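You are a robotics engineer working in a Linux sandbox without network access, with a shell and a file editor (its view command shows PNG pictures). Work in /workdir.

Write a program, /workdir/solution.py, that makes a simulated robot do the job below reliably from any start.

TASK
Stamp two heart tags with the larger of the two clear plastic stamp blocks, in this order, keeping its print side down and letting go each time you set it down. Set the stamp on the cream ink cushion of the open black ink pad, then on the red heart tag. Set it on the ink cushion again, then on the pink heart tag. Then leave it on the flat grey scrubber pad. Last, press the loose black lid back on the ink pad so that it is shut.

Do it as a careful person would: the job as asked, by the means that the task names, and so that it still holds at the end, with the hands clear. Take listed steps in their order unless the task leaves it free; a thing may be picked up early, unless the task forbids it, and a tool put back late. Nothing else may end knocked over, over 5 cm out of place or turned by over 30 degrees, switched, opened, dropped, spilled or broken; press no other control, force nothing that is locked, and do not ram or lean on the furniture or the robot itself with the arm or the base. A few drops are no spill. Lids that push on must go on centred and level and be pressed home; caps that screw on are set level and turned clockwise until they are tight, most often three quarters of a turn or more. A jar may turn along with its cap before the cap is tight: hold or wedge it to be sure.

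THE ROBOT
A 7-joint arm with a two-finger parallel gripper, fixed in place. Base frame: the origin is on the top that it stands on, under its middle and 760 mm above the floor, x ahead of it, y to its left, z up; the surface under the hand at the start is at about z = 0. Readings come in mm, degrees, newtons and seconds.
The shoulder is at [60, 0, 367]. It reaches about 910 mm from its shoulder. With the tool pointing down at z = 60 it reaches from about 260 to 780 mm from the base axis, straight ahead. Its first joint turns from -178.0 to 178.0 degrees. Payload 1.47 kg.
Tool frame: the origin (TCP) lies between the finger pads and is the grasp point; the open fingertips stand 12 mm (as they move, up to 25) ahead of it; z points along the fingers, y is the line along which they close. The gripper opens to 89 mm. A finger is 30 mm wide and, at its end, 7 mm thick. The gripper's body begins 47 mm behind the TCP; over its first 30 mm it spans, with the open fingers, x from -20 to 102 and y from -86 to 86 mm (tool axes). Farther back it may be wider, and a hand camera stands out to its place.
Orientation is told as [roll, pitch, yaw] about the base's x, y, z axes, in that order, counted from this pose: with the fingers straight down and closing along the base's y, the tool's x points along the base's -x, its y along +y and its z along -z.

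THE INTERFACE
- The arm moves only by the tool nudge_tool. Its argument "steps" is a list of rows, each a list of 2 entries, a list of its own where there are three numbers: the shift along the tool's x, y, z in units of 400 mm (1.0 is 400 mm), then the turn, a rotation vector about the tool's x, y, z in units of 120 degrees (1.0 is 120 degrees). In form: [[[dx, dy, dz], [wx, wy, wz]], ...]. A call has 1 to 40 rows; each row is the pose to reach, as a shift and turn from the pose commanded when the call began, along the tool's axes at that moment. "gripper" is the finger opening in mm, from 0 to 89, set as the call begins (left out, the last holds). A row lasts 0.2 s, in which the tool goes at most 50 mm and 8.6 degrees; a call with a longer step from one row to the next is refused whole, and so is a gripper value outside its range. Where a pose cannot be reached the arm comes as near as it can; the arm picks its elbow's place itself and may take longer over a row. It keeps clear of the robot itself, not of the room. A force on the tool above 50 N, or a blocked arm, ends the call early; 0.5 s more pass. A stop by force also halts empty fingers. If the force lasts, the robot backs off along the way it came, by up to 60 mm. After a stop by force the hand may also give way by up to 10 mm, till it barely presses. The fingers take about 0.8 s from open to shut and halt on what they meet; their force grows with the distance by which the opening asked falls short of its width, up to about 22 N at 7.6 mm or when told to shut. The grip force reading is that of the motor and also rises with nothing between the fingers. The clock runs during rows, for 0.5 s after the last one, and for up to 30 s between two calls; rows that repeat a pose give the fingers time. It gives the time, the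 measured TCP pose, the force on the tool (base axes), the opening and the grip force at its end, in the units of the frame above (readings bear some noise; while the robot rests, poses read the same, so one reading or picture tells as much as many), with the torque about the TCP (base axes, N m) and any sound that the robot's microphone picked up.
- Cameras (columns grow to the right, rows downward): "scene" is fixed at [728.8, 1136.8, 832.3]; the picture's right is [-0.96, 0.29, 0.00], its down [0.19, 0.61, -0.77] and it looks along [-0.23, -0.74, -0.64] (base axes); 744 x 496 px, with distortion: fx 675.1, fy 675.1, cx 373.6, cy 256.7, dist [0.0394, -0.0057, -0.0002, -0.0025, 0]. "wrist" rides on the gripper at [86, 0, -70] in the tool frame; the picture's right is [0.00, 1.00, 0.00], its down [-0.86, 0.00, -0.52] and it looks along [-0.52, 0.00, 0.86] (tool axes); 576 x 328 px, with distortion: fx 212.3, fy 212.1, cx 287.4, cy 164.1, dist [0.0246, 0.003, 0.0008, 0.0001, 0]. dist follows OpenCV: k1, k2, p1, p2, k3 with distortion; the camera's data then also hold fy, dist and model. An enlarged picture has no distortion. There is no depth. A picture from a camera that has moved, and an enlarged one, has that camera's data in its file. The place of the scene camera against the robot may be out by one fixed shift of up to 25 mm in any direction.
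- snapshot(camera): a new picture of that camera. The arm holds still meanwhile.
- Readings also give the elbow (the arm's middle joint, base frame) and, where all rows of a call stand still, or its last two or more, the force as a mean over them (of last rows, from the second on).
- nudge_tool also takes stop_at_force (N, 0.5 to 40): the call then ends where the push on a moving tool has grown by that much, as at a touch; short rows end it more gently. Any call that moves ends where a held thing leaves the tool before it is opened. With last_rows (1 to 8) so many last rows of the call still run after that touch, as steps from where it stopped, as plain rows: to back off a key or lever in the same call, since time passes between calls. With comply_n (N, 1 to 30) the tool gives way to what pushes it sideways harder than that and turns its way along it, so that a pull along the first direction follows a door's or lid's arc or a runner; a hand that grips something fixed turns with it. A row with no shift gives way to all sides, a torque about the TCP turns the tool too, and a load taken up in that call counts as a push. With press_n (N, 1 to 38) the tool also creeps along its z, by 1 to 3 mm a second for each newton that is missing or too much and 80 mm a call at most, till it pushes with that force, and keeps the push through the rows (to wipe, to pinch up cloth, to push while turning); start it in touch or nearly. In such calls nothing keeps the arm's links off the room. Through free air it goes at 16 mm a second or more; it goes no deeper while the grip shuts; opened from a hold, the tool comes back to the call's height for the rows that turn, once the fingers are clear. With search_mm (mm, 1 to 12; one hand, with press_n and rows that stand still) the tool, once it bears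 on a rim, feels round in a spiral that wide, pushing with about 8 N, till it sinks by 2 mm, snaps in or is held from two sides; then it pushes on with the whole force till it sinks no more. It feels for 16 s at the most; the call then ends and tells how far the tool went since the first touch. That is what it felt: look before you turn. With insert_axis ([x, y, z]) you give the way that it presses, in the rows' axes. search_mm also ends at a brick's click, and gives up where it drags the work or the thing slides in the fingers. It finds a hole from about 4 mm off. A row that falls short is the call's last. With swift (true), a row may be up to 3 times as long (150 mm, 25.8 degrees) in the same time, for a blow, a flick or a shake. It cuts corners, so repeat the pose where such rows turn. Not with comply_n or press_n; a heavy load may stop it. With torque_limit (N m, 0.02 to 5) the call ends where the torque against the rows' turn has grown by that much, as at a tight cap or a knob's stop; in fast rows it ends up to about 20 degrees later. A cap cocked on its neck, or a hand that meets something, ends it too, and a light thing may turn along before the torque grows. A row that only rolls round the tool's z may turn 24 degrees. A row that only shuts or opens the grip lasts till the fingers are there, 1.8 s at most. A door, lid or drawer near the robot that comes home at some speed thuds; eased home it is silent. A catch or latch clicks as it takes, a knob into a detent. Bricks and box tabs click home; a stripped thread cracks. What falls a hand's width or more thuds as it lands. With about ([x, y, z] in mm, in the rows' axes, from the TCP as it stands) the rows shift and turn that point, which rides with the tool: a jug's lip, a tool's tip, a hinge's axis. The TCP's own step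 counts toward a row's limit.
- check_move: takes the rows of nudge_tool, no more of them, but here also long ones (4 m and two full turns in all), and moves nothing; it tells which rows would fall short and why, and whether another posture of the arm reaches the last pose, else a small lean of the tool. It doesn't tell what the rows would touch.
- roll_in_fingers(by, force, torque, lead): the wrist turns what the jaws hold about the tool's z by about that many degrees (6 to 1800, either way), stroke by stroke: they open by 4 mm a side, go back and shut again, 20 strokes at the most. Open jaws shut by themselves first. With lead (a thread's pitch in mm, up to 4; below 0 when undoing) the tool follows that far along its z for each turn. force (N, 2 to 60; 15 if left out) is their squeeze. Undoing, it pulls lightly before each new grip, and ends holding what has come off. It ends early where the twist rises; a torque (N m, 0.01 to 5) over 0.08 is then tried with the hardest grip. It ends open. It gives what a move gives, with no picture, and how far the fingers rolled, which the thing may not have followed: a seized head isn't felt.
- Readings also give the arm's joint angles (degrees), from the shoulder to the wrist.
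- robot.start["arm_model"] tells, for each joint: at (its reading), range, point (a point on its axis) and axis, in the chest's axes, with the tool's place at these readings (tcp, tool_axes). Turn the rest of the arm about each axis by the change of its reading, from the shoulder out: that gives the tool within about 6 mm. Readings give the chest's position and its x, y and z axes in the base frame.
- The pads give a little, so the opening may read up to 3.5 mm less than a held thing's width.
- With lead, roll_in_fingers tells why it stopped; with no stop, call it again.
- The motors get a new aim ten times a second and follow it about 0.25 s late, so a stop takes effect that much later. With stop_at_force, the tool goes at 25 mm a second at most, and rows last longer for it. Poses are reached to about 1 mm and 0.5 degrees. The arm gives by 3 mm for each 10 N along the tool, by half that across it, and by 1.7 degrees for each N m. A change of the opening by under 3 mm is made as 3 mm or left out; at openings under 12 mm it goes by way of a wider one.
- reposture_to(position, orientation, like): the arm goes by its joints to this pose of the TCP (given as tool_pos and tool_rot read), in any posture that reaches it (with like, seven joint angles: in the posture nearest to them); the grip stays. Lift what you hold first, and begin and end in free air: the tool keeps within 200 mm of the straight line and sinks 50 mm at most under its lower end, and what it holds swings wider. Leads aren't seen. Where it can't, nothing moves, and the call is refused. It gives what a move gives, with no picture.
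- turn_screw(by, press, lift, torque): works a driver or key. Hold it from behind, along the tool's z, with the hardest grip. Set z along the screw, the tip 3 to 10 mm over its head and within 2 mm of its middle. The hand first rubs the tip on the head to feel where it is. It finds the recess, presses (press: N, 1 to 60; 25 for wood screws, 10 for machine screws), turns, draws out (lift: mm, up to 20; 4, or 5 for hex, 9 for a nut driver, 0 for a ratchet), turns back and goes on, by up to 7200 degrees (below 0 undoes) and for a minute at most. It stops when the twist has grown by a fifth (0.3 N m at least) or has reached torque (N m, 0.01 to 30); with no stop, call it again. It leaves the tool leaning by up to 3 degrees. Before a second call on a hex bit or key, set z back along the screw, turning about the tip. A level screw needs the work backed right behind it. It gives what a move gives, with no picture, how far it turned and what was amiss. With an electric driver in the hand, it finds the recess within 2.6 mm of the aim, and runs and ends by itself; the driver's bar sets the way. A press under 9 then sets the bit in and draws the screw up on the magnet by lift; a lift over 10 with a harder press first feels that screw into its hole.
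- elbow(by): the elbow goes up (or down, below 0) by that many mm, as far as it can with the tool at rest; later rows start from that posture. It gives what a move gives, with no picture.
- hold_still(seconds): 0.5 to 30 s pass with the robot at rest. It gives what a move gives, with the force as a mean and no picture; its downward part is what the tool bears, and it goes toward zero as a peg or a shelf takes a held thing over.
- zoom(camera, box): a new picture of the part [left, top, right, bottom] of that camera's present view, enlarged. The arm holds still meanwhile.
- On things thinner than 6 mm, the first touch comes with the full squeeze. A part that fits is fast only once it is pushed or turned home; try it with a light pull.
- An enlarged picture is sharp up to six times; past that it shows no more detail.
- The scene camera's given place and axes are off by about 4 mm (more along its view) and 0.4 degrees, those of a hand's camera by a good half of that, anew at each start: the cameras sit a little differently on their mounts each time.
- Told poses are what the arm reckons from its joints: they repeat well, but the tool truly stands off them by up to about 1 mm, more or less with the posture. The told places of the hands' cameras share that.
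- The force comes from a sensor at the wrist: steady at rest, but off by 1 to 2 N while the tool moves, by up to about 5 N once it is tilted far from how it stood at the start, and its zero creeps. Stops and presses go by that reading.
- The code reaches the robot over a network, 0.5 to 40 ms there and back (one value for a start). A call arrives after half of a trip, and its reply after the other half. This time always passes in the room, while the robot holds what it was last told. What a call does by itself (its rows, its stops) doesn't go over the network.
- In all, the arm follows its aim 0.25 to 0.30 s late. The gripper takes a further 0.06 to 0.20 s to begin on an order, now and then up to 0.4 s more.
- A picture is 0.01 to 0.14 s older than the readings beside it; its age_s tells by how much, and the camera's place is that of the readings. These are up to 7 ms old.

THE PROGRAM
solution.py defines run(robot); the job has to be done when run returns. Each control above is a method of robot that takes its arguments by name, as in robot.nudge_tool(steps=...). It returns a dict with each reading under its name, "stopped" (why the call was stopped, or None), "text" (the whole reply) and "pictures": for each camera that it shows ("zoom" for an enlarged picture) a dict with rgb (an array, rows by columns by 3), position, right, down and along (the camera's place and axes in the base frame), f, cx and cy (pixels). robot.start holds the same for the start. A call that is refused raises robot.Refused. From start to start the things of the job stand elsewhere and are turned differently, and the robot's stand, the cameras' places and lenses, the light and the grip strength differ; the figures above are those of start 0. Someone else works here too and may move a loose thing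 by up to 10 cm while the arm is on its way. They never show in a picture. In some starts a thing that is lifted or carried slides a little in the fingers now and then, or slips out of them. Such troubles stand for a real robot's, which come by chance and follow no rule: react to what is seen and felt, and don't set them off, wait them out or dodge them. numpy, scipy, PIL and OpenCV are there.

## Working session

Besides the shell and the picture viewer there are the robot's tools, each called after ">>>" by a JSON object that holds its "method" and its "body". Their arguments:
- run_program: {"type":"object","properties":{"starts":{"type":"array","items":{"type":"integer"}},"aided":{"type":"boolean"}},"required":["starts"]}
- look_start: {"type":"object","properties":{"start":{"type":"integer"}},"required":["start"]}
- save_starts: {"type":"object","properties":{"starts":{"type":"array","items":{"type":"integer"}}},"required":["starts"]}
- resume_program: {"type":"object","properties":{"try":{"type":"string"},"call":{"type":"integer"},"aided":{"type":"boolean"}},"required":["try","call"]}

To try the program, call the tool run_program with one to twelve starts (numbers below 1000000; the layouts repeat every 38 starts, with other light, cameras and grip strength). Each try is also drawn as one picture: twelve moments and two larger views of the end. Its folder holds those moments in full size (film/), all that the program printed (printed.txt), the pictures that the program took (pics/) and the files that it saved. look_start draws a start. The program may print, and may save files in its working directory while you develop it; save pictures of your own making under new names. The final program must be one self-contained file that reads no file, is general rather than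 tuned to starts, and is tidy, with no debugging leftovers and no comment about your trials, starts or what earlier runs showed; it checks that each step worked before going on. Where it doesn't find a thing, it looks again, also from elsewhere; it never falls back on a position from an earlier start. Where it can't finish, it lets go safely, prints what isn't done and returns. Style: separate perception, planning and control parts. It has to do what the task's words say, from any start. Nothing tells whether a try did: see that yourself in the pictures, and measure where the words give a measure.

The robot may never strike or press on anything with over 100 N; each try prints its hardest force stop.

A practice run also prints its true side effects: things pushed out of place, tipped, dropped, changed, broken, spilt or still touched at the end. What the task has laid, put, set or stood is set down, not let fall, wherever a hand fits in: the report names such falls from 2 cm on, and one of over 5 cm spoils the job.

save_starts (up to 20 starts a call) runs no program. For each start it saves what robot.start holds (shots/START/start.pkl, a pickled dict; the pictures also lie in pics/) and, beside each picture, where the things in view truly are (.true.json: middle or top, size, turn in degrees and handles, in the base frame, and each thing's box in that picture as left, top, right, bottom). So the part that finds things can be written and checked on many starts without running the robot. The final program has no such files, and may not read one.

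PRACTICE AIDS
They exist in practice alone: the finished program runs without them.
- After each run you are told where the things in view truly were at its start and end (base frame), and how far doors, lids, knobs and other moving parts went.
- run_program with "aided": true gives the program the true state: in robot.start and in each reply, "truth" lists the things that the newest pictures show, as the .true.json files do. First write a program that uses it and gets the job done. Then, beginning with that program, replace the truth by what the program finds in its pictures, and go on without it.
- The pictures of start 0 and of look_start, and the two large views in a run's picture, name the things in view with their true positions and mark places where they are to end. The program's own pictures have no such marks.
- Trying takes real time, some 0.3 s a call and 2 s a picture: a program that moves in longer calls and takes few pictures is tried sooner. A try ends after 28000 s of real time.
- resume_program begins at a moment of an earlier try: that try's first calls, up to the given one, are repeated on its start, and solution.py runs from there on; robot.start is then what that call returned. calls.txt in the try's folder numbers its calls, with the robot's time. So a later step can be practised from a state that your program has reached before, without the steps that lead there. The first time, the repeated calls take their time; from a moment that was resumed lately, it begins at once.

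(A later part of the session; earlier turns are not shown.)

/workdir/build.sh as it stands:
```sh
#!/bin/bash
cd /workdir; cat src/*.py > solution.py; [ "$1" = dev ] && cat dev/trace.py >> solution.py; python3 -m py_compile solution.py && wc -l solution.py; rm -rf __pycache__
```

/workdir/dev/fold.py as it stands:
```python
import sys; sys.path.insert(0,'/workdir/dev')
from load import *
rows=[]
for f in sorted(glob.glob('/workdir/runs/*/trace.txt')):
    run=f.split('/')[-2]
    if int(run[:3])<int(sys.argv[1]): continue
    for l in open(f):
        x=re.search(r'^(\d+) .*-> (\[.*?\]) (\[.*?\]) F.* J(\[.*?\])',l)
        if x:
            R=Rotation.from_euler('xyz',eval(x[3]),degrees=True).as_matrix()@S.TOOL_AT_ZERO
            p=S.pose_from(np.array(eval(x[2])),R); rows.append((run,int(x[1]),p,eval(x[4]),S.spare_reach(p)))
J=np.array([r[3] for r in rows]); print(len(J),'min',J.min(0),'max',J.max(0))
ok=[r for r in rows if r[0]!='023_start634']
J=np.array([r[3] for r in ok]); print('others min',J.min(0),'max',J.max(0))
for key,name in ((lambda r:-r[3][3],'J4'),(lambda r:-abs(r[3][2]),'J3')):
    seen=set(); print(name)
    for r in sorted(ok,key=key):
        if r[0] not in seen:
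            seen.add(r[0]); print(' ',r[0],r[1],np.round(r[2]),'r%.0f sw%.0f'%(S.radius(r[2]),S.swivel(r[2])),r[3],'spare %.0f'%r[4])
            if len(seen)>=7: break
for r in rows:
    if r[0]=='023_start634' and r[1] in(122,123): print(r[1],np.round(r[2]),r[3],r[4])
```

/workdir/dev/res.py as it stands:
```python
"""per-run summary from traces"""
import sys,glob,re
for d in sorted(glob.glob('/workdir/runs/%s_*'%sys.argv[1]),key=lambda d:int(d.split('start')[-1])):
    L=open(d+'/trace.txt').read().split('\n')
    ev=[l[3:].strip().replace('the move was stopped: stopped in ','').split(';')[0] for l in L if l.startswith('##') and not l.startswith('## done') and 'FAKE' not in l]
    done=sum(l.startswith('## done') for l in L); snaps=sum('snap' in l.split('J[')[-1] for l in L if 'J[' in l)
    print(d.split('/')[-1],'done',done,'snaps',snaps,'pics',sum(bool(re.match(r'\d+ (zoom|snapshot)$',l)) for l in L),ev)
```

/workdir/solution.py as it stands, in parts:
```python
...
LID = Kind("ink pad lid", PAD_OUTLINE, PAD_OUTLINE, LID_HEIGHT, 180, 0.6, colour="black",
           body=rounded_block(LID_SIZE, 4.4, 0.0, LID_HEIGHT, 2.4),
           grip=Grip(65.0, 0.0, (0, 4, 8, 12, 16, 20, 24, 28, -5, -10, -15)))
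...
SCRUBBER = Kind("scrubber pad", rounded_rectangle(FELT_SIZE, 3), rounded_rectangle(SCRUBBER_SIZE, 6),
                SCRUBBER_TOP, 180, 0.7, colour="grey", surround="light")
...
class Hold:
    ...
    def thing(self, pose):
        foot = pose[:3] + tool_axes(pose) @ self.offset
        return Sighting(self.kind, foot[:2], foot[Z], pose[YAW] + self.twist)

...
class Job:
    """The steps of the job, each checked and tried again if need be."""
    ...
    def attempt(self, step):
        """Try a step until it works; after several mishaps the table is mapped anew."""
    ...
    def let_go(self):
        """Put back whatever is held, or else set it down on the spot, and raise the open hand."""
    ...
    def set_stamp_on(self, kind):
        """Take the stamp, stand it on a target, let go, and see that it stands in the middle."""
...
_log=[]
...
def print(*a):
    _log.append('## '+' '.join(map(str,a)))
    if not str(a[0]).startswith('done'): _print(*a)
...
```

>>> {"method": "run_program", "body": {"starts": [634,1019,1032,1034,1005,1014]}}

```text
start 634: the program ran to its end; ended at 181 s after 148 calls; force stops 0; side effects: none; picture: runs/025_start634/film.png
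truly, at the start (base frame, mm): large clear stamp middle [490.0, 196.0, 10.0], turned -129.0 degrees; watermark ink pad middle [595.0, 470.0, 7.0], turned -151.0 degrees; heart tag middle [678.0, 38.0, 3.0], turned -114.0 degrees; heart tag middle [538.0, 253.0, 3.0], turned -135.0 degrees; stamp scrubber middle [275.0, 319.0, 7.0], turned 54.0 degrees; heat tool middle [504.0, -8.0, 32.0], turned -35.0 degrees; wire stand middle [557.0, -46.0, 13.0], turned to -0.0 degrees (shut 0.0, open 62.0); heat tool switch middle [496.0, 32.0, 32.0], turned to -0.0 degrees (shut 0.0, open -22.0); cross-lock tweezers middle [471.0, -104.0, 10.0], turned -51.0 degrees; tweezer arm middle [454.0, -96.0, 8.0], turned to -0.0 degrees (shut 0.0, open 4.0); gift tag middle [608.0, -205.0, 3.0], turned -143.0 degrees; gift tag middle [559.0, -233.0, 3.0], turned -129.0 degrees; craft mat middle [636.0, 71.0, 2.0], turned -135.0 degrees; heart tag middle [729.0, -93.0, 3.0], turned -126.0 degrees; heat tool cord middle [364.0, -227.0, 8.0]; right powder box latch middle [676.0, 150.0, 51.0], turned to -0.0 degrees (shut 0.0, open 100.0)
truly, at the end (base frame, mm): large clear stamp middle [275.0, 321.0, 21.0], turned -97.0 degrees; watermark ink pad middle [595.0, 471.0, 7.0], turned -151.0 degrees; heart tag middle [678.0, 38.0, 3.0], turned -114.0 degrees; stamp scrubber middle [275.0, 319.0, 7.0], turned 54.0 degrees; ink pad lid middle [595.0, 471.0, 12.0], turned -151.0 degrees; anti-static powder brush middle [750.0, 562.0, 15.0], turned -135.0 degrees; left powder box latch middle [735.0, 326.0, 51.0], turned to -0.0 degrees (shut 0.0, open 100.0); brush cap middle [773.0, 512.0, 11.0], turned -136.0 degrees; powder box lid middle [706.0, 238.0, 55.0], turned -108.0 degrees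; teaspoon middle [806.0, 382.0, 7.0], turned -43.0 degrees; embossing powder box middle [706.0, 238.0, 29.0], turned -108.0 degrees; powder tray middle [873.0, 428.0, 10.0], turned -49.0 degrees; right powder box latch middle [676.0, 150.0, 51.0], turned to -0.0 degrees (shut 0.0, open 100.0); scrap paper middle [986.0, 527.0, 0.0], its own corners [[967.0, 615.0, 0.0], [896.0, 537.0, 0.0], [1006.0, 438.0, 0.0], [1077.0, 516.0, 0.0]], 100% lying open; craft mat middle [636.0, 71.0, 2.0], turned -135.0 degrees
truly, parts that move: wire stand turns from 0 (shut) to 62 (open) degrees: -0 at the start, -0 to -0 on the way, -0 at the end; heat tool switch turns from 0 (shut) to -22 (open) degrees: -0 at the start, -0 to -0 on the way, -0 at the end; tweezer arm turns from 0 (shut) to 4 (open) degrees: -0 at the start, -0 to -0 on the way, -0 at the end; right powder box latch turns from 0 (shut) to 100 (open) degrees: -0 at the start, -0 to -0 on the way, -0 at the end; left powder box latch turns from 0 (shut) to 100 (open) degrees: -0 at the start, -0 to -0 on the way, -0 at the end

start 1019: the program ran to its end; ended at 183 s after 138 calls; force stops 0; side effects: none; picture: runs/025_start1019/film.png
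truly, at the start (base frame, mm): large clear stamp middle [533.0, 161.0, 10.0], turned 176.0 degrees; watermark ink pad middle [371.0, 492.0, 7.0], turned -115.0 degrees; heart tag middle [678.0, 38.0, 3.0], turned -114.0 degrees; heart tag middle [538.0, 254.0, 3.0], turned -135.0 degrees; stamp scrubber middle [252.0, 308.0, 7.0], turned 137.0 degrees; powder box lid middle [706.0, 238.0, 55.0], turned -108.0 degrees; right powder box latch middle [676.0, 150.0, 51.0], turned to -0.0 degrees (shut 0.0, open 100.0); embossing powder box middle [706.0, 238.0, 29.0], turned -108.0 degrees; left powder box latch middle [735.0, 326.0, 51.0], turned to -0.0 degrees (shut 0.0, open 100.0); craft mat middle [636.0, 71.0, 2.0], turned -135.0 degrees; heat tool switch middle [496.0, 32.0, 32.0], turned to -0.0 degrees (shut 0.0, open -22.0); teaspoon middle [806.0, 382.0, 7.0], turned -43.0 degrees; heat tool middle [504.0, -8.0, 32.0], turned -35.0 degrees; wire stand middle [557.0, -46.0, 13.0], turned to -0.0 degrees (shut 0.0, open 62.0); ink pad lid middle [290.0, 177.0, 6.0], turned -135.0 degrees; brush cap middle [773.0, 513.0, 11.0], turned -136.0 degrees
truly, at the end (base frame, mm): large clear stamp middle [252.0, 311.0, 21.0], turned -144.0 degrees; watermark ink pad middle [371.0, 492.0, 7.0], turned -115.0 degrees; heart tag middle [678.0, 38.0, 3.0], turned -114.0 degrees; heart tag middle [538.0, 253.0, 3.0], turned -135.0 degrees; stamp scrubber middle [252.0, 308.0, 7.0], turned 137.0 degrees; ink pad lid middle [371.0, 492.0, 12.0], turned -115.0 degrees; anti-static powder brush middle [750.0, 562.0, 15.0], turned -135.0 degrees; left powder box latch middle [735.0, 326.0, 51.0], turned to -0.0 degrees (shut 0.0, open 100.0); brush cap middle [773.0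, 513.0, 11.0], turned -136.0 degrees; powder box lid middle [706.0, 238.0, 55.0], turned -108.0 degrees; embossing powder box middle [706.0, 238.0, 29.0], turned -108.0 degrees
truly, parts that move: right powder box latch turns from 0 (shut) to 100 (open) degrees: -0 at the start, -0 to -0 on the way, -0 at the end; left powder box latch turns from 0 (shut) to 100 (open) degrees: -0 at the start, -0 to -0 on the way, -0 at the end; heat tool switch turns from 0 (shut) to -22 (open) degrees: -0 at the start, -0 to -0 on the way, -0 at the end; wire stand turns from 0 (shut) to 62 (open) degrees: -0 at the start, -0 to -0 on the way, -0 at the end; tweezer arm turns from 0 (shut) to 4 (open) degrees: -0 at the start, -0 to -0 on the way, -0 at the end

start 1032: the program ran to its end; ended at 179 s after 140 calls; force stops 0; side effects: none; picture: runs/025_start1032/film.png
truly, at the start (base frame, mm): large clear stamp middle [525.0, 180.0, 10.0], turned 36.0 degrees; watermark ink pad middle [559.0, 445.0, 7.0], turned 94.0 degrees; heart tag middle [678.0, 38.0, 3.0], turned -114.0 degrees; heart tag middle [538.0, 254.0, 3.0], turned -135.0 degrees; stamp scrubber middle [238.0, 299.0, 7.0], turned 71.0 degrees; heat tool middle [504.0, -8.0, 32.0], turned -35.0 degrees; heat tool switch middle [496.0, 32.0, 32.0], turned to -0.0 degrees (shut 0.0, open -22.0); cross-lock tweezers middle [471.0, -104.0, 10.0], turned -51.0 degrees; wire stand middle [557.0, -46.0, 13.0], turned to -0.0 degrees (shut 0.0, open 62.0); tweezer arm middle [454.0, -96.0, 8.0], turned to -0.0 degrees (shut 0.0, open 4.0); craft mat middle [636.0, 71.0, 2.0], turned -135.0 degrees; right powder box latch middle [676.0, 150.0, 51.0], turned to -0.0 degrees (shut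 0.0, open 100.0); heat tool cord middle [364.0, -227.0, 8.0]; ink pad lid middle [290.0, 177.0, 6.0], turned -135.0 degrees; gift tag middle [608.0, -205.0, 3.0], turned -143.0 degrees; gift tag middle [559.0, -233.0, 3.0], turned -129.0 degrees
truly, at the end (base frame, mm): large clear stamp middle [240.0, 300.0, 21.0], turned 74.0 degrees; watermark ink pad middle [559.0, 445.0, 7.0], turned 94.0 degrees; heart tag middle [678.0, 38.0, 3.0], turned -114.0 degrees; heart tag middle [538.0, 254.0, 3.0], turned -135.0 degrees; stamp scrubber middle [238.0, 299.0, 7.0], turned 71.0 degrees; ink pad lid middle [559.0, 446.0, 12.0], turned -86.0 degrees; left powder box latch middle [735.0, 326.0, 51.0], turned to -0.0 degrees (shut 0.0, open 100.0); anti-static powder brush middle [750.0, 562.0, 15.0], turned -135.0 degrees; brush cap middle [773.0, 513.0, 11.0], turned -136.0 degrees; powder box lid middle [706.0, 238.0, 55.0], turned -108.0 degrees; embossing powder box middle [706.0, 238.0, 29.0], turned -108.0 degrees; teaspoon middle [806.0, 382.0, 7.0], turned -43.0 degrees; right powder box latch middle [676.0, 150.0, 51.0], turned to -0.0 degrees (shut 0.0, open 100.0); powder tray middle [873.0, 428.0, 10.0], turned -49.0 degrees; craft mat middle [636.0, 71.0, 2.0], turned -135.0 degrees; heat tool switch middle [496.0, 32.0, 32.0], turned to -0.0 degrees (shut 0.0, open -22.0)
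truly, parts that move: heat tool switch turns from 0 (shut) to -22 (open) degrees: -0 at the start, -0 to -0 on the way, -0 at the end; wire stand turns from 0 (shut) to 62 (open) degrees: -0 at the start, -0 to -0 on the way, -0 at the end; tweezer arm turns from 0 (shut) to 4 (open) degrees: -0 at the start, -0 to -0 on the way, -0 at the end; right powder box latch turns from 0 (shut) to 100 (open) degrees: -0 at the start, -0 to -0 on the way, -0 at the end; left powder box latch turns from 0 (shut) to 100 (open) degrees: -0 at the start, -0 to -0 on the way, -0 at the end

start 1034: the program ran to its end; ended at 179 s after 126 calls; force stops 0; side effects: none; picture: runs/025_start1034/film.png
truly, at the start (base frame, mm): large clear stamp middle [587.0, 93.0, 10.0], turned -131.0 degrees; watermark ink pad middle [633.0, 474.0, 7.0], turned 90.0 degrees; heart tag middle [678.0, 38.0, 3.0], turned -114.0 degrees; heart tag middle [538.0, 253.0, 3.0], turned -135.0 degrees; stamp scrubber middle [429.0, 451.0, 7.0], turned -25.0 degrees; ink pad lid middle [290.0, 177.0, 6.0], turned -135.0 degrees
truly, at the end (base frame, mm): large clear stamp middle [430.0, 454.0, 21.0], turned -106.0 degrees; watermark ink pad middle [634.0, 476.0, 7.0], turned 90.0 degrees; heart tag middle [678.0, 37.0, 3.0], turned -114.0 degrees; heart tag middle [538.0, 253.0, 3.0], turned -135.0 degrees; stamp scrubber middle [429.0, 451.0, 7.0], turned -25.0 degrees; ink pad lid middle [634.0, 476.0, 12.0], turned -90.0 degrees; brush cap middle [773.0, 512.0, 11.0], turned -136.0 degrees; anti-static powder brush middle [750.0, 562.0, 15.0], turned -135.0 degrees; left powder box latch middle [735.0, 326.0, 51.0], turned to -0.0 degrees (shut 0.0, open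 100.0); teaspoon middle [806.0, 382.0, 7.0], turned -43.0 degrees; powder box lid middle [706.0, 238.0, 55.0], turned -108.0 degrees; embossing powder box middle [706.0, 238.0, 29.0], turned -108.0 degrees; powder tray middle [873.0, 428.0, 10.0], turned -49.0 degrees; right powder box latch middle [676.0, 150.0, 51.0], turned to -0.0 degrees (shut 0.0, open 100.0); scrap paper middle [986.0, 527.0, 0.0], its own corners [[967.0, 615.0, 0.0], [896.0, 537.0, 0.0], [1006.0, 438.0, 0.0], [1077.0, 516.0, 0.0]], 100% lying open; piece of twine middle [961.0, 691.0, 1.0]
truly, parts that move: heat tool switch turns from 0 (shut) to -22 (open) degrees: -0 at the start, -0 to -0 on the way, -0 at the end; right powder box latch turns from 0 (shut) to 100 (open) degrees: -0 at the start, -0 to -0 on the way, -0 at the end; tweezer arm turns from 0 (shut) to 4 (open) degrees: -0 at the start, -0 to -0 on the way, -0 at the end; wire stand turns from 0 (shut) to 62 (open) degrees: -0 at the start, -0 to -0 on the way, -0 at the end; left powder box latch turns from 0 (shut) to 100 (open) degrees: -0 at the start, -0 to -0 on the way, -0 at the end

start 1005: the program ran to its end; ended at 190 s after 157 calls; force stops 0; side effects: none; picture: runs/025_start1005/film.png
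truly, at the start (base frame, mm): large clear stamp middle [481.0, 197.0, 10.0], turned -123.0 degrees; watermark ink pad middle [647.0, 472.0, 7.0], turned -125.0 degrees; heart tag middle [678.0, 38.0, 3.0], turned -114.0 degrees; heart tag middle [538.0, 254.0, 3.0], turned -135.0 degrees; stamp scrubber middle [466.0, 496.0, 7.0], turned 46.0 degrees; ink pad lid middle [290.0, 177.0, 6.0], turned -135.0 degrees
truly, at the end (base frame, mm): large clear stamp middle [468.0, 499.0, 21.0], turned -108.0 degrees; watermark ink pad middle [648.0, 473.0, 7.0], turned -125.0 degrees; heart tag middle [678.0, 38.0, 3.0], turned -114.0 degrees; heart tag middle [538.0, 254.0, 3.0], turned -135.0 degrees; stamp scrubber middle [466.0, 496.0, 7.0], turned 46.0 degrees; ink pad lid middle [648.0, 473.0, 12.0], turned -125.0 degrees; brush cap middle [773.0, 513.0, 11.0], turned -136.0 degrees; anti-static powder brush middle [750.0, 562.0, 15.0], turned -135.0 degrees; left powder box latch middle [735.0, 326.0, 51.0], turned to -0.0 degrees (shut 0.0, open 100.0); teaspoon middle [806.0, 382.0, 7.0], turned -43.0 degrees; powder box lid middle [706.0, 238.0, 55.0], turned -108.0 degrees; powder tray middle [873.0, 428.0, 10.0], turned -49.0 degrees; embossing powder box middle [706.0, 238.0, 29.0], turned -108.0 degrees; right powder box latch middle [676.0, 150.0, 51.0], turned to -0.0 degrees (shut 0.0, open 100.0); scrap paper middle [986.0, 527.0, 0.0], its own corners [[966.0, 615.0, 0.0], [896.0, 537.0, 0.0], [1006.0, 438.0, 0.0], [1076.0, 516.0, 0.0]], 100% lying open; piece of twine middle [960.0, 691.0, 1.0]
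truly, parts that move: heat tool switch turns from 0 (shut) to -22 (open) degrees: -0 at the start, -0 to -0 on the way, -0 at the end; wire stand turns from 0 (shut) to 62 (open) degrees: -0 at the start, -0 to -0 on the way, -0 at the end; right powder box latch turns from 0 (shut) to 100 (open) degrees: -0 at the start, -0 to -0 on the way, -0 at the end; tweezer arm turns from 0 (shut) to 4 (open) degrees: -0 at the start, -0 to -0 on the way, -0 at the end; left powder box latch turns from 0 (shut) to 100 (open) degrees: -0 at the start, -0 to -0 on the way, -0 at the end
  attempt 1: the large clear stamp has been moved

start 1014: the program ran to its end; ended at 182 s after 149 calls; force stops 0; side effects: none; picture: runs/025_start1014/film.png
truly, at the start (base frame, mm): large clear stamp middle [490.0, 196.0, 10.0], turned -129.0 degrees; watermark ink pad middle [595.0, 470.0, 7.0], turned -151.0 degrees; heart tag middle [678.0, 38.0, 3.0], turned -114.0 degrees; heart tag middle [538.0, 254.0, 3.0], turned -135.0 degrees; stamp scrubber middle [275.0, 319.0, 7.0], turned 54.0 degrees; ink pad lid middle [290.0, 177.0, 6.0], turned -135.0 degrees; heat tool switch middle [496.0, 32.0, 32.0], turned to -0.0 degrees (shut 0.0, open -22.0); heat tool middle [504.0, -8.0, 32.0], turned -35.0 degrees
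truly, at the end (base frame, mm): large clear stamp middle [277.0, 320.0, 21.0], turned -98.0 degrees; watermark ink pad middle [595.0, 472.0, 7.0], turned -151.0 degrees; heart tag middle [678.0, 38.0, 3.0], turned -114.0 degrees; heart tag middle [538.0, 254.0, 3.0], turned -135.0 degrees; stamp scrubber middle [275.0, 319.0, 7.0], turned 54.0 degrees; ink pad lid middle [595.0, 472.0, 12.0], turned -151.0 degrees; anti-static powder brush middle [750.0, 562.0, 15.0], turned -135.0 degrees; left powder box latch middle [735.0, 326.0, 51.0], turned to -0.0 degrees (shut 0.0, open 100.0); brush cap middle [773.0, 513.0, 11.0], turned -136.0 degrees; powder box lid middle [706.0, 238.0, 55.0], turned -108.0 degrees; teaspoon middle [806.0, 382.0, 7.0], turned -43.0 degrees; embossing powder box middle [706.0, 238.0, 29.0], turned -108.0 degrees; powder tray middle [873.0, 428.0, 10.0], turned -49.0 degrees; right powder box latch middle [676.0, 150.0, 51.0], turned to -0.0 degrees (shut 0.0, open 100.0); scrap paper middle [986.0, 527.0, 0.0], its own corners [[966.0, 615.0, 0.0], [896.0, 537.0, 0.0], [1006.0, 438.0, 0.0], [1076.0, 516.0, 0.0]], 100% lying open; craft mat middle [636.0, 71.0, 2.0], turned -135.0 degrees
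truly, parts that move: heat tool switch turns from 0 (shut) to -22 (open) degrees: -0 at the start, -0 to -0 on the way, -0 at the end; wire stand turns from 0 (shut) to 62 (open) degrees: -0 at the start, -0 to -0 on the way, -0 at the end; right powder box latch turns from 0 (shut) to 100 (open) degrees: -0 at the start, -0 to -0 on the way, -0 at the end; tweezer arm turns from 0 (shut) to 4 (open) degrees: -0 at the start, -0 to -0 on the way, -0 at the end; left powder box latch turns from 0 (shut) to 100 (open) degrees: -0 at the start, -0 to -0 on the way, -0 at the end
```

```bash
cd /workdir && python3 dev/res.py 025; python3 dev/fold.py 25; for r in runs/025_*; do echo $r $(grep 'plan_grasp ink' $r/trace.txt | sed 's/.*->//'); done; cat dev/exp_drop.py dev/exp_moved.py
```

```text
025_start634 done 7 snaps 1 pics 68 []
025_start1005 done 7 snaps 1 pics 73 ['attempt 1: the large clear stamp has been moved']
025_start1014 done 7 snaps 1 pics 68 []
025_start1019 done 7 snaps 1 pics 58 []
025_start1032 done 7 snaps 1 pics 61 []
025_start1034 done 7 snaps 1 pics 48 []
482 min [ -84  -48  -76   36 -120  -11 -154] max [133  90  85 171 130  67  74]
others min [ -84  -48  -76   36 -120  -11 -154] max [133  90  85 171 130  67  74]
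J4
  025_start1014 39 [260. 160. 135.  38.   0.   0.] r256 sw-0 [18, -17, 25, 171, 17, 24, -11] spare 43
  025_start1019 29 [264. 154. 134.  37.  -1.   0.] r256 sw-0 [17, -16, 24, 171, 16, 25, -10] spare 46
  025_start1032 33 [262. 157. 135.  38.  -0.   0.] r256 sw-0 [18, -17, 24, 171, 16, 24, -11] spare 44
  025_start1034 20 [265. 156. 135.  37.  -0.   0.] r257 sw0 [18, -16, 22, 171, 15, 25, -10] spare 46
  025_start634 42 [264. 158. 135.  38.   0.   0.] r258 sw-0 [17, -16, 25, 171, 17, 24, -11] spare 45
  025_start1005 39 [267. 158. 134.  37.   0.   0.] r260 sw0 [17, -16, 24, 170, 16, 24, -11] spare 47
J3
  025_start634 1 [ 529.  -79.  236. -180.   -0.    0.] r475 sw-171 [-84, 44, 85, 120, -49, 66, -154] spare 234
  025_start1034 107 [288. 176.  95.  45.  16.   0.] r288 sw7 [133, 23, -76, 163, 108, 19, -89] spare 21
  025_start1005 137 [290. 178.  95.  45.  12.  -0.] r291 sw7 [-59, 27, 74, 163, -95, 19, 59] spare 35
  025_start1032 1 [ 463.   -1.  290. -180.   -0.    0.] r403 sw-180 [75, -30, -68, 132, -31, 63, -154] spare 231
  025_start1014 37 [262. 187. 136. -23.   0.   0.] r275 sw-66 [7, -15, 41, 167, 23, 25, 50] spare 63
  025_start1019 27 [259. 189. 136. -22.   0.   0.] r274 sw-66 [8, -15, 41, 167, 23, 25, 49] spare 60
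runs/025_start1005 (44.77,12)
runs/025_start1014 (45.28,4)
runs/025_start1019 (44.95,-10)
runs/025_start1032 (45.03,-5)
runs/025_start1034 (45.10,16)
runs/025_start634 (44.70,4)

def _truth(robot,name):
    for t in robot.truth or []:
        if t['name']==name: return {k:t[k] for k in t if k in('centre','yaw','tilt','tilted')}
def _exp(robot):
    job=Job(robot); job.prepare()
    rng=np.random.default_rng(int(abs(robot.start['tool_pos'][0]*10)))
    _lo=Job.locate
    def locate(self,kind):
        r=_lo(self,kind); _log.append('## seen %s truth %s'%(_fmt(r),_truth(robot,kind.name))); return r
    Job.locate=locate
    def drop(kind,target,local):
        job.attempt(lambda: job.pick_up(kind,target))
        t=job.known[target]; xy=t.xy+turned(local,t.yaw)
        yaw=plan_placing(job.hold,t,job.terrain(kind,target),swivel(job.arm.pose))[1]
        job.carry(within_reach(job.hold.pose_for(xy,30,yaw+(rng.uniform(-15,15) if kind is LID else 0))))
        job.arm.set_fingers(89); job.let_go()
        job.known[kind]=replace(job.known[kind],xy=xy+rng.normal(0,10,2))
        _log.append('## DROP %s on %s at %s'%(kind.name,target.name,local))
    try:
        if DROPS=='stamp':
            for target,half in ((CUSHION,(47,32.5)),(SCRUBBER,(70,50))):
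                for d in (-4,4,13,22):
                    s=1 if rng.random()<.5 else 0
                    inward=np.sign(-turned(heading(azimuth(job.known[target].xy)),-job.known[target].yaw)[s]) if target is CUSHION else rng.choice([-1,1])
                    local=np.array([rng.uniform(-20,20)]*2); local[s]=inward*(half[s]+d)
                    drop(STAMP,target,np.round(local))
            job.attempt(lambda: job.set_stamp_on(SCRUBBER))
        else:
            inward=np.sign(-turned(heading(azimuth(job.known[CUSHION].xy)),-job.known[CUSHION].yaw))
            for local in LOCALS:
                drop(LID,CUSHION,inward*local)
            job.attempt(job.shut_pad)
    finally: job.let_go()

def _exp(robot):
    """targets are believed to be elsewhere: as if they had been moved"""
    job=Job(robot); job.prepare()
    rng=np.random.default_rng(int(abs(robot.start['tool_pos'][0]*10))+SEED)
    _aim=Job.aim; todo=[]
    def aim(self,kind):
        if todo:
            todo.pop(); t=self.known[kind]
            for _ in range(100):
                xy=t.xy+rng.uniform(60,100)*heading(rng.uniform(0,360))
                fake=replace(t,xy=xy,yaw=t.yaw+rng.uniform(-30,30))
                ter=self.terrain(kind,self.hold.kind)
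                if 260<radius(xy)<720 and ter.clearance(at_height(fake.outline(),5))>10 and ter.on_table[tuple(map_cells(xy).astype(int)[::-1])]: break
            self.known[kind]=fake; _log.append('## FAKE %s for %s'%(_fmt(fake),_fmt(t)))
        return _aim(self,kind)
    Job.aim=aim
    for name,step in list(job.steps())[1:]:
        todo[:]=[1]; job.attempt(step); print('done',name)
    job.let_go()
```

```bash
cd /workdir && for r in 025_start1034 025_start1005; do echo == $r; awk '/plan_grasp ink/{f=1} f' runs/$r/trace.txt | grep -E '^[0-9]+ nudge|^##|plan_grasp' | sed -E 's/ F\[[^]]*\]//; s/nudge //' | cut -c1-190; done
```

```text
== 025_start1034
    plan_grasp ink pad lid[288.5 176.0 f0.0 y45.1 s0.79] ink cushion[631.3 474.1 f1.7 y90.1 s0.79]  -> (45.10,16)
107 t152.4 rows12 {} -> [288.3, 176.2, 95.3] [-0.2, 16.0, -135.0] g82.9/0 J[133, 23, -76, 163, 108, 19, -89]   
109 t154.3 rows4 {} -> [287.8, 175.7, 61.3] [-0.2, 16.1, -135.0] g82.9/0 J[120, 33, -61, 160, 120, 26, -97]   
110 t155.4 rows3 {} -> [287.8, 175.8, 46.1] [0.3, 16.2, -134.8] g82.9/0 J[115, 35, -56, 159, 125, 27, -101]   
112 t157.4 rows3 {'stop_at_force': 6.0} -> [287.6, 175.3, 26.0] [0.3, 16.2, -134.8] g82.9/0 J[113, 41, -52, 157, 130, 32, -103]   
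113 t159.6 rows5 {'gripper': 50.0} -> [287.6, 175.4, 26.1] [0.4, 15.7, -134.8] g64.8/28 J[113, 41, -52, 157, 129, 31, -102]   
114 t165.4 rows26 {} -> [631.1, 408.8, 58.6] [0.0, 16.0, -89.8] g64.8/28 J[59, 74, -50, 65, 74, 62, -90]   
117 t167.2 rows5 {} -> [631.9, 473.5, 58.6] [-0.1, 15.6, -90.3] g64.8/28 J[54, 82, -49, 44, 69, 64, -76]   
118 t168.4 rows3 {} -> [632.4, 473.2, 45.1] [-0.1, 15.6, -90.3] g64.8/28 J[53, 84, -48, 43, 69, 63, -76]   
119 t172.4 rows20 {'stop_at_force': 11.0} -> [633.3, 474.1, 32.4] [0.3, 15.8, -90.1] g64.8/28 J[52, 85, -47, 41, 69, 62, -75] stopped in row 17: the force on the tool changed by as much as w
120 t174.3 rows5 {'gripper': 83.0} -> [632.8, 473.6, 32.3] [0.3, 15.8, -90.1] g83.2/0 J[53, 85, -47, 42, 69, 61, -76]   
121 t175.9 rows5 {} -> [632.6, 473.5, 102.1] [0.3, 15.8, -90.1] g83.2/0 J[55, 76, -48, 48, 66, 65, -76]   
## done: shut the ink pad
125 t178.1 rows5 {'gripper': 89.0} -> [632.7, 473.4, 102.1] [0.3, 15.8, -90.1] g88.8/0 J[55, 76, -48, 48, 66, 65, -76]   
126 t179.1 rows2 {} -> [632.9, 473.3, 134.9] [0.3, 15.8, -90.1] g88.8/0 J[56, 73, -48, 49, 64, 67, -75]   
== 025_start1005
    plan_grasp ink pad lid[290.5 177.6 f0.0 y44.8 s0.80] ink cushion[647.4 472.3 f1.6 y54.4 s0.89]  -> (44.77,12)
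137 t163.7 rows14 {} -> [290.4, 177.8, 95.0] [0.0, 12.1, -135.3] g82.8/0 J[-59, 27, 74, 163, -95, 19, 59]   
139 t165.2 rows4 {} -> [289.7, 176.4, 60.7] [0.0, 12.1, -135.3] g82.8/0 J[-49, 37, 62, 159, -110, 26, 69]   
140 t166.3 rows3 {} -> [289.2, 177.1, 44.6] [0.0, 12.1, -135.3] g82.8/0 J[-46, 42, 58, 157, -115, 29, 71]   
142 t168.2 rows3 {'stop_at_force': 6.0} -> [289.8, 177.0, 25.3] [0.0, 12.1, -135.3] g82.8/0 J[-44, 47, 54, 155, -120, 32, 74]   
143 t170.2 rows5 {'gripper': 50.0} -> [289.8, 177.1, 25.5] [-0.1, 11.6, -135.3] g65.3/23 J[-43, 47, 54, 155, -119, 32, 73]   
144 t175.9 rows26 {} -> [610.7, 423.0, 58.3] [0.3, 12.1, -125.6] g65.3/23 J[1, 76, 56, 73, -68, 51, 12]   
147 t177.7 rows5 {} -> [647.7, 472.1, 57.6] [-0.1, 11.3, -124.8] g65.3/23 J[19, 86, 57, 39, -61, 61, -1]   
148 t178.9 rows3 {} -> [647.8, 470.6, 44.9] [0.0, 11.5, -125.1] g65.3/24 J[19, 88, 56, 39, -61, 59, -1]   
149 t180.0 rows3 {} -> [648.4, 471.2, 44.5] [0.0, 11.5, -125.1] g65.3/23 J[19, 88, 56, 38, -61, 59, -1]   
150 t183.9 rows21 {'stop_at_force': 11.0} -> [649.0, 471.8, 32.1] [0.0, 11.6, -125.2] g65.3/22 J[21, 90, 56, 36, -61, 58, -2] stopped in row 17: the force on the tool changed by as much as w
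151 t185.6 rows5 {'gripper': 83.0} -> [648.9, 471.4, 31.8] [0.0, 11.7, -125.2] g83.2/0 J[21, 90, 56, 36, -61, 58, -2]   
152 t187.2 rows5 {} -> [648.4, 471.2, 102.4] [0.0, 11.7, -125.2] g83.2/0 J[17, 80, 56, 45, -58, 62, 0]   
## done: shut the ink pad
156 t189.3 rows5 {'gripper': 89.0} -> [648.3, 471.2, 102.0] [0.0, 11.6, -125.2] g88.8/0 J[17, 80, 56, 45, -58, 62, 0]   
157 t190.2 rows2 {} -> [648.6, 471.6, 134.5] [0.0, 11.6, -125.2] g88.8/0 J[16, 77, 56, 45, -57, 64, 0]   
```

```bash
cd /workdir && cat > dev/exp_flip.py <<'E'

def _exp(robot):
    """the lid is first grasped with too much lean"""
    global plan_grasp
    _pg=plan_grasp; todo=[1]
    def plan_grasp(thing,target,terrain):
        r=_pg(thing,target,terrain)
        if thing.kind is LID and todo:
            todo.pop(); _log.append('## FORCED'); return r[0],LEAN_FORCED
        return r
    job=Job(robot); job.attempt(job.prepare)
    job.attempt(lambda: job.set_stamp_on(SCRUBBER))
    job.attempt(job.shut_pad); print('done'); job.let_go()
LEAN_FORCED=22
E
./build.sh dev; cat dev/exp_flip.py >> solution.py
```

```text
1381 solution.py
```

>>> {"method": "run_program", "body": {"starts": [634,1034,1005,1018], "aided": true}}

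```text
start 634: the program ran to its end; ended at 159 s after 146 calls; force stops 0; side effects: none; picture: runs/026_start634/film.png
truly, at the start (base frame, mm): large clear stamp middle [490.0, 196.0, 10.0], turned -129.0 degrees; watermark ink pad middle [595.0, 470.0, 7.0], turned -151.0 degrees; heart tag middle [678.0, 38.0, 3.0], turned -114.0 degrees; heart tag middle [538.0, 253.0, 3.0], turned -135.0 degrees; stamp scrubber middle [275.0, 319.0, 7.0], turned 54.0 degrees; heat tool middle [504.0, -8.0, 32.0], turned -35.0 degrees; wire stand middle [557.0, -46.0, 13.0], turned to -0.0 degrees (shut 0.0, open 62.0); heat tool switch middle [496.0, 32.0, 32.0], turned to -0.0 degrees (shut 0.0, open -22.0); cross-lock tweezers middle [471.0, -104.0, 10.0], turned -51.0 degrees; tweezer arm middle [454.0, -96.0, 8.0], turned to -0.0 degrees (shut 0.0, open 4.0); gift tag middle [608.0, -205.0, 3.0], turned -143.0 degrees; gift tag middle [559.0, -233.0, 3.0], turned -129.0 degrees; craft mat middle [636.0, 71.0, 2.0], turned -135.0 degrees; heart tag middle [729.0, -93.0, 3.0], turned -126.0 degrees; heat tool cord middle [364.0, -227.0, 8.0]; right powder box latch middle [676.0, 150.0, 51.0], turned to -0.0 degrees (shut 0.0, open 100.0)
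truly, at the end (base frame, mm): large clear stamp middle [275.0, 321.0, 21.0], turned -131.0 degrees; watermark ink pad middle [596.0, 471.0, 7.0], turned -151.0 degrees; heart tag middle [678.0, 38.0, 3.0], turned -114.0 degrees; stamp scrubber middle [275.0, 319.0, 7.0], turned 54.0 degrees; ink pad lid middle [596.0, 471.0, 12.0], turned -151.0 degrees; anti-static powder brush middle [750.0, 562.0, 15.0], turned -135.0 degrees; left powder box latch middle [735.0, 326.0, 51.0], turned to -0.0 degrees (shut 0.0, open 100.0); brush cap middle [773.0, 512.0, 11.0], turned -136.0 degrees; powder box lid middle [706.0, 238.0, 55.0], turned -108.0 degrees; teaspoon middle [806.0, 382.0, 7.0], turned -43.0 degrees; embossing powder box middle [706.0, 238.0, 29.0], turned -108.0 degrees; powder tray middle [873.0, 428.0, 10.0], turned -49.0 degrees; right powder box latch middle [676.0, 150.0, 51.0], turned to -0.0 degrees (shut 0.0, open 100.0); scrap paper middle [986.0, 527.0, 0.0], its own corners [[967.0, 615.0, 0.0], [896.0, 537.0, 0.0], [1006.0, 438.0, 0.0], [1077.0, 516.0, 0.0]], 100% lying open; craft mat middle [636.0, 71.0, 2.0], turned -135.0 degrees
truly, parts that move: wire stand turns from 0 (shut) to 62 (open) degrees: -0 at the start, -0 to -0 on the way, -0 at the end; heat tool switch turns from 0 (shut) to -22 (open) degrees: -0 at the start, -0 to -0 on the way, -0 at the end; tweezer arm turns from 0 (shut) to 4 (open) degrees: -0 at the start, -0 to -0 on the way, -0 at the end; right powder box latch turns from 0 (shut) to 100 (open) degrees: -0 at the start, -0 to -0 on the way, -0 at the end; left powder box latch turns from 0 (shut) to 100 (open) degrees: -0 at the start, -0 to -0 on the way, -0 at the end
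  attempt 1: the fingers missed the large clear stamp
  attempt 1: the arm fell short of a pose

start 1034: the program ran to its end; ended at 86 s after 61 calls; force stops 0; side effects: none; picture: runs/026_start1034/film.png
truly, at the start (base frame, mm): large clear stamp middle [587.0, 93.0, 10.0], turned -131.0 degrees; watermark ink pad middle [633.0, 474.0, 7.0], turned 90.0 degrees; heart tag middle [678.0, 38.0, 3.0], turned -114.0 degrees; heart tag middle [538.0, 253.0, 3.0], turned -135.0 degrees; stamp scrubber middle [429.0, 451.0, 7.0], turned -25.0 degrees; ink pad lid middle [290.0, 177.0, 6.0], turned -135.0 degrees
truly, at the end (base frame, mm): large clear stamp middle [429.0, 454.0, 21.0], turned -92.0 degrees; watermark ink pad middle [633.0, 475.0, 7.0], turned 90.0 degrees; heart tag middle [678.0, 38.0, 3.0], turned -114.0 degrees; heart tag middle [538.0, 253.0, 3.0], turned -135.0 degrees; stamp scrubber middle [429.0, 451.0, 7.0], turned -25.0 degrees; ink pad lid middle [633.0, 475.0, 12.0], turned -90.0 degrees; brush cap middle [773.0, 512.0, 11.0], turned -136.0 degrees; anti-static powder brush middle [750.0, 562.0, 15.0], turned -135.0 degrees; left powder box latch middle [735.0, 326.0, 51.0], turned to -0.0 degrees (shut 0.0, open 100.0); teaspoon middle [806.0, 382.0, 7.0], turned -43.0 degrees; powder box lid middle [706.0, 238.0, 55.0], turned -108.0 degrees; embossing powder box middle [706.0, 238.0, 29.0], turned -108.0 degrees; powder tray middle [873.0, 428.0, 10.0], turned -49.0 degrees; right powder box latch middle [676.0, 150.0, 51.0], turned to -0.0 degrees (shut 0.0, open 100.0); scrap paper middle [986.0, 527.0, 0.0], its own corners [[967.0, 615.0, 0.0], [896.0, 537.0, 0.0], [1006.0, 438.0, 0.0],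 [1077.0, 516.0, 0.0]], 100% lying open; piece of twine middle [961.0, 691.0, 1.0]
truly, parts that move: heat tool switch turns from 0 (shut) to -22 (open) degrees: -0 at the start, -0 to -0 on the way, -0 at the end; right powder box latch turns from 0 (shut) to 100 (open) degrees: -0 at the start, -0 to -0 on the way, -0 at the end; tweezer arm turns from 0 (shut) to 4 (open) degrees: -0 at the start, -0 to -0 on the way, -0 at the end; wire stand turns from 0 (shut) to 62 (open) degrees: -0 at the start, -0 to -0 on the way, -0 at the end; left powder box latch turns from 0 (shut) to 100 (open) degrees: -0 at the start, -0 to -0 on the way, -0 at the end

start 1005: the program ran to its end; ended at 134 s after 105 calls; force stops 0; side effects: none; picture: runs/026_start1005/film.png
truly, at the start (base frame, mm): large clear stamp middle [481.0, 197.0, 10.0], turned -123.0 degrees; watermark ink pad middle [647.0, 472.0, 7.0], turned -125.0 degrees; heart tag middle [678.0, 38.0, 3.0], turned -114.0 degrees; heart tag middle [538.0, 254.0, 3.0], turned -135.0 degrees; stamp scrubber middle [466.0, 496.0, 7.0], turned 46.0 degrees; ink pad lid middle [290.0, 177.0, 6.0], turned -135.0 degrees
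truly, at the end (base frame, mm): large clear stamp middle [467.0, 499.0, 21.0], turned -61.0 degrees; watermark ink pad middle [647.0, 472.0, 7.0], turned -125.0 degrees; heart tag middle [678.0, 38.0, 3.0], turned -114.0 degrees; heart tag middle [538.0, 254.0, 3.0], turned -135.0 degrees; stamp scrubber middle [466.0, 496.0, 7.0], turned 46.0 degrees; ink pad lid middle [647.0, 472.0, 12.0], turned -125.0 degrees; brush cap middle [773.0, 513.0, 11.0], turned -136.0 degrees; anti-static powder brush middle [750.0, 562.0, 15.0], turned -135.0 degrees; left powder box latch middle [735.0, 326.0, 51.0], turned to -0.0 degrees (shut 0.0, open 100.0); teaspoon middle [806.0, 382.0, 7.0], turned -43.0 degrees; powder box lid middle [706.0, 238.0, 55.0], turned -108.0 degrees; powder tray middle [873.0, 428.0, 10.0], turned -49.0 degrees; embossing powder box middle [706.0, 238.0, 29.0], turned -108.0 degrees; right powder box latch middle [676.0, 150.0, 51.0], turned to -0.0 degrees (shut 0.0, open 100.0); scrap paper middle [986.0, 527.0, 0.0], its own corners [[966.0, 615.0, 0.0], [896.0, 537.0, 0.0], [1006.0, 438.0, 0.0], [1076.0, 516.0, 0.0]], 100% lying open; piece of twine middle [960.0, 691.0, 1.0]
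truly, parts that move: heat tool switch turns from 0 (shut) to -22 (open) degrees: -0 at the start, -0 to -0 on the way, -0 at the end; wire stand turns from 0 (shut) to 62 (open) degrees: -0 at the start, -0 to -0 on the way, -0 at the end; right powder box latch turns from 0 (shut) to 100 (open) degrees: -0 at the start, -0 to -0 on the way, -0 at the end; tweezer arm turns from 0 (shut) to 4 (open) degrees: -0 at the start, -0 to -0 on the way, -0 at the end; left powder box latch turns from 0 (shut) to 100 (open) degrees: -0 at the start, -0 to -0 on the way, -0 at the end
  attempt 1: the move was stopped: stopped in row 20: the held thing left the tool; the commanded pose is now the measured one
  attempt 2: the move was stopped: stopped in row 16: the held thing left the tool; the commanded pose is now the measured one

start 1018: the program ran to its end; ended at 119 s after 82 calls; force stops 0; side effects: none; picture: runs/026_start1018/film.png
truly, at the start (base frame, mm): large clear stamp middle [549.0, 130.0, 10.0], turned 23.0 degrees; watermark ink pad middle [563.0, 543.0, 7.0], turned -8.0 degrees; heart tag middle [678.0, 38.0, 3.0], turned -114.0 degrees; heart tag middle [538.0, 254.0, 3.0], turned -135.0 degrees; stamp scrubber middle [401.0, 415.0, 7.0], turned -85.0 degrees; ink pad lid middle [290.0, 177.0, 6.0], turned -135.0 degrees; powder box lid middle [706.0, 238.0, 55.0], turned -108.0 degrees; left powder box latch middle [735.0, 326.0, 51.0], turned to -0.0 degrees (shut 0.0, open 100.0); right powder box latch middle [676.0, 150.0, 51.0], turned to -0.0 degrees (shut 0.0, open 100.0); heat tool switch middle [496.0, 32.0, 32.0], turned to -0.0 degrees (shut 0.0, open -22.0); embossing powder box middle [706.0, 238.0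, 29.0], turned -108.0 degrees
truly, at the end (base frame, mm): large clear stamp middle [402.0, 415.0, 21.0], turned 59.0 degrees; watermark ink pad middle [566.0, 545.0, 7.0], turned -8.0 degrees; heart tag middle [678.0, 38.0, 3.0], turned -114.0 degrees; heart tag middle [538.0, 254.0, 3.0], turned -135.0 degrees; stamp scrubber middle [401.0, 415.0, 7.0], turned -85.0 degrees; ink pad lid middle [566.0, 545.0, 12.0], turned 172.0 degrees; anti-static powder brush middle [750.0, 562.0, 15.0], turned -135.0 degrees; left powder box latch middle [735.0, 326.0, 51.0], turned to -0.0 degrees (shut 0.0, open 100.0); powder box lid middle [706.0, 238.0, 55.0], turned -108.0 degrees; embossing powder box middle [706.0, 238.0, 29.0], turned -108.0 degrees; right powder box latch middle [676.0, 150.0, 51.0], turned to -0.0 degrees (shut 0.0, open 100.0)
truly, parts that move: left powder box latch turns from 0 (shut) to 100 (open) degrees: -0 at the start, -0 to -0 on the way, -0 at the end; right powder box latch turns from 0 (shut) to 100 (open) degrees: -0 at the start, -0 to -0 on the way, -0 at the end; heat tool switch turns from 0 (shut) to -22 (open) degrees: -0 at the start, -0 to -0 on the way, -0 at the end; wire stand turns from 0 (shut) to 62 (open) degrees: -0 at the start, -0 to -0 on the way, -0 at the end; tweezer arm turns from 0 (shut) to 4 (open) degrees: -0 at the start, -0 to -0 on the way, -0 at the end
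  attempt 1: the move was stopped: stopped in row 32: the held thing left the tool; the commanded pose is now the measured one
```

```bash
cd /workdir && ./build.sh dev; for r in 026_start634; do echo == $r; awk '/FORCED/{f=1} f' runs/$r/trace.txt | grep -E '^[0-9]+ (nudge|repos)|^##|plan_grasp' | sed -E 's/ F\[[^]]*\]//; s/nudge //' | cut -c1-170; done; echo; grep -n -B14 -A6 'fingers missed' runs/026_start634/trace.txt | cut -c1-220
```

```text
1381 solution.py
== 026_start634
## FORCED
106 t92.4 rows12 {} -> [291.4, 178.3, 96.3] [0.1, 22.0, -135.2] g82.8/0 J[68, 6, -23, 156, 152, 5, -151]   
108 t93.9 rows4 {} -> [289.8, 177.6, 61.8] [0.0, 22.0, -135.2] g82.8/0 J[73, 15, -27, 156, 154, 13, -150]   
109 t95.1 rows3 {} -> [289.7, 177.8, 46.9] [0.0, 22.0, -135.2] g82.8/0 J[73, 19, -26, 155, 155, 16, -150]   
111 t97.0 rows3 {'stop_at_force': 6.0} -> [289.7, 177.9, 27.5] [0.0, 22.0, -135.2] g82.8/0 J[76, 25, -28, 154, 155, 21, -147]   
112 t98.9 rows5 {'gripper': 50.0} -> [289.5, 178.1, 26.8] [0.1, 22.0, -135.2] g64.8/28 J[76, 25, -28, 154, 155, 21, -147]   
113 t104.1 rows23 {} -> [534.1, 435.6, 57.1] [-0.3, 22.1, -151.0] g64.8/28 J[31, 71, 36, 58, 121, -44, -130]   
116 t105.4 rows5 {} -> [555.4, 447.7, 56.6] [-0.3, 22.0, -151.0] g64.8/28 J[37, 85, 45, 28, 120, -55, -146]   SHORT time_s: 105.4
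##   attempt 1: the arm fell short of a pose
117 t110.7 rows23 {} -> [289.3, 179.2, 55.9] [0.3, 22.0, -135.5] g64.8/28 J[-11, 41, 49, 171, 31, -49, -46]   
118 t113.9 rows19 {'stop_at_force': 3.0} -> [289.2, 179.3, 26.8] [0.3, 22.1, -135.5] g64.8/28 J[-8, 51, 42, 168, 26, -56, -49] stopped in row 11: the force on the tool ch
119 t115.9 rows5 {'gripper': 83.0} -> [289.2, 179.3, 26.7] [0.3, 22.1, -135.5] g83.1/0 J[-8, 51, 42, 168, 26, -56, -48]   
120 t117.7 rows5 {} -> [289.1, 179.8, 84.8] [0.4, 22.4, -135.5] g83.1/0 J[5, 17, 31, 177, 10, -35, -19] stopped in row 4: the arm was blocked (arm near the robot's body);
121 t119.4 rows5 {'gripper': 89.0} -> [289.0, 179.7, 84.7] [0.4, 22.4, -135.5] g88.7/0 J[5, 17, 31, 177, 10, -35, -19]   
122 t122.4 rows3 {} -> [288.9, 179.3, 135.1] [0.1, 22.4, -135.6] g88.7/0 J[112, 36, -94, 170, -74, -45, 58]   
123 t124.0 rows3 {} -> [288.8, 180.6, 200.2] [0.2, 22.4, -135.6] g88.7/0 J[134, 35, -122, 162, -105, -42, 87]   
124 repos t127.2 rows0 {} -> [529.2, 41.1, 321.0] [0.2, 25.1, -174.8] g88.7/0 J[4, -13, 0, 142, 0, 26, 0]   
125 t129.0 rows5 {'gripper': 83.0} -> [529.6, 41.4, 319.9] [0.2, 25.1, -174.8] g82.8/0 J[4, -13, 0, 142, 0, 26, 0]   
    plan_grasp ink pad lid[288.6 179.8 f0.5 y44.7 s0.00] ink cushion[595.8 471.1 f0.9 y28.9 s0.97]  -> (44.70,4)
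126 t132.9 rows17 {} -> [288.3, 180.7, 95.0] [-0.3, 4.1, -135.4] g82.8/0 J[26, 1, 12, 168, 3, 6, -9]   
128 t134.4 rows4 {} -> [289.2, 180.9, 58.7] [-0.1, 3.7, -135.4] g82.8/0 J[34, 12, 1, 166, -10, -2, 0]   
129 t135.6 rows3 {} -> [289.9, 179.7, 44.0] [0.4, 4.0, -135.4] g82.8/0 J[38, 17, -2, 165, -9, -6, 0]   
130 t136.7 rows3 {} -> [289.0, 181.6, 43.8] [-0.1, 4.2, -135.8] g82.8/0 J[36, 17, -1, 165, -10, -7, 1]   
132 t138.7 rows4 {'stop_at_force': 6.0} -> [288.3, 181.2, 23.7] [-0.1, 4.2, -135.8] g82.8/0 J[38, 23, -2, 163, -9, -11, 0]   
133 t140.6 rows5 {'gripper': 50.0} -> [288.3, 181.3, 23.8] [-0.1, 4.2, -135.8] g64.8/28 J[38, 23, -2, 163, -9, -11, 0]   
134 t146.0 rows24 {} -> [548.0, 445.1, 54.7] [-0.1, 4.2, -150.9] g64.8/28 J[40, 56, 3, 79, -5, 40, 16]   
137 t147.8 rows5 {} -> [595.7, 471.1, 54.3] [-0.1, 4.2, -150.9] g64.8/28 J[39, 69, 3, 54, -4, 52, 14]   
138 t148.9 rows3 {} -> [595.6, 470.5, 42.1] [-0.1, 4.2, -151.4] g64.8/28 J[40, 70, 3, 54, -4, 51, 15]   
139 t152.8 rows20 {'stop_at_force': 11.0} -> [596.2, 471.2, 30.6] [-0.1, 4.3, -151.4] g64.8/28 J[40, 72, 3, 52, -4, 50, 15] stopped in row 17: the force on the tool chang
140 t154.5 rows5 {'gripper': 83.0} -> [595.6, 470.3, 30.3] [-0.1, 4.3, -151.4] g83.1/0 J[40, 72, 3, 53, -4, 50, 15]   
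141 t156.1 rows5 {} -> [595.2, 470.9, 100.3] [0.2, 4.3, -151.3] g83.1/0 J[40, 63, 3, 57, -4, 55, 15]   
## done
145 t158.2 rows5 {'gripper': 89.0} -> [595.2, 470.9, 100.0] [0.2, 4.2, -151.3] g88.7/0 J[40, 63, 3, 57, -4, 55, 15]   
146 t159.2 rows2 {} -> [594.8, 470.5, 135.5] [0.2, 4.2, -151.3] g88.7/0 J[39, 60, 3, 57, -4, 58, 15]   

129-59 zoom
130-    measure  large clear stamp [560.4, 126.1] 50.00 3.00 -> large clear stamp[550.8 170.5 f3.0 y22.5 s0.19]
131-    measure  large clear stamp [560.4, 126.1] 50.00 14.00 -> large clear stamp[568.2 126.1 f14.0 y22.5 s0.31]
132-60 zoom
133-    measure  large clear stamp [560.4, 266.1] 50.00 3.00 -> large clear stamp[535.2 239.1 f3.0 y18.4 s0.35]
134-    measure  large clear stamp [560.4, 266.1] 50.00 14.00 -> large clear stamp[536.4 240.3 f14.0 y22.5 s0.26]
135-61 zoom
136-    measure  large clear stamp [350.4, 196.1] 50.00 3.00 -> large clear stamp[353.4 147.5 f3.0 y18.0 s0.20]
137-    measure  large clear stamp [350.4, 196.1] 50.00 14.00 -> large clear stamp[375.0 155.3 f14.0 y0.0 s0.16]
138-62 zoom
139-    measure  large clear stamp [490.4, 336.1] 50.00 3.00 -> large clear stamp[492.8 288.7 f3.0 y21.4 s0.15]
140-    measure  large clear stamp [490.4, 336.1] 50.00 14.00 -> large clear stamp[510.2 295.3 f14.0 y2.2 s0.15]
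141-63 nudge t46.4 rows4 {'stop_at_force': 6.0} -> [490.3, 195.4, 26.6] [0.1, 0.1, -152.2] F[0.0, 0.0, -0.1] g78.1/0 J[20, 36, 3, 125, -6, 18, 1]   
142-64 nudge t48.3 rows5 {'gripper': 50.0} -> [490.3, 195.6, 27.0] [0.0, 0.1, -152.2] F[0.0, 0.8, 1.4] g49.9/0 J[20, 35, 3, 125, -6, 18, 1]   
143:##   attempt 1: the fingers missed the large clear stamp
144-65 nudge t50.4 rows5 {'gripper': 89.0} -> [490.3, 195.6, 27.0] [0.0, 0.1, -152.2] F[0.0, 0.1, -0.2] g88.7/0 J[20, 35, 3, 125, -6, 18, 1]   
145-66 nudge t52.0 rows5 {} -> [489.7, 195.3, 134.7] [0.1, 0.2, -152.2] F[0.0, -0.1, -0.4] g88.7/0 J[18, 19, 5, 128, -3, 32, 0]   
146-67 nudge t53.9 rows5 {'gripper': 78.0} -> [490.8, 195.0, 134.5] [0.1, 0.2, -152.2] F[-0.1, 0.0, -0.2] g78.1/0 J[18, 19, 5, 128, -3, 32, 0]   
147-    plan_grasp large clear stamp[490.4 196.1 f3.0 y5.2 s0.80] scrubber pad[276.5 320.3 f0.0 y54.5 s0.97]  -> (27.75,0)
148-68 nudge t55.2 rows3 {} -> [489.6, 196.2, 96.2] [-0.3, -0.1, -152.2] F[0.0, 0.1, -0.1] g78.1/0 J[18, 24, 5, 127, -4, 27, 0]   
149-69 zoom
```

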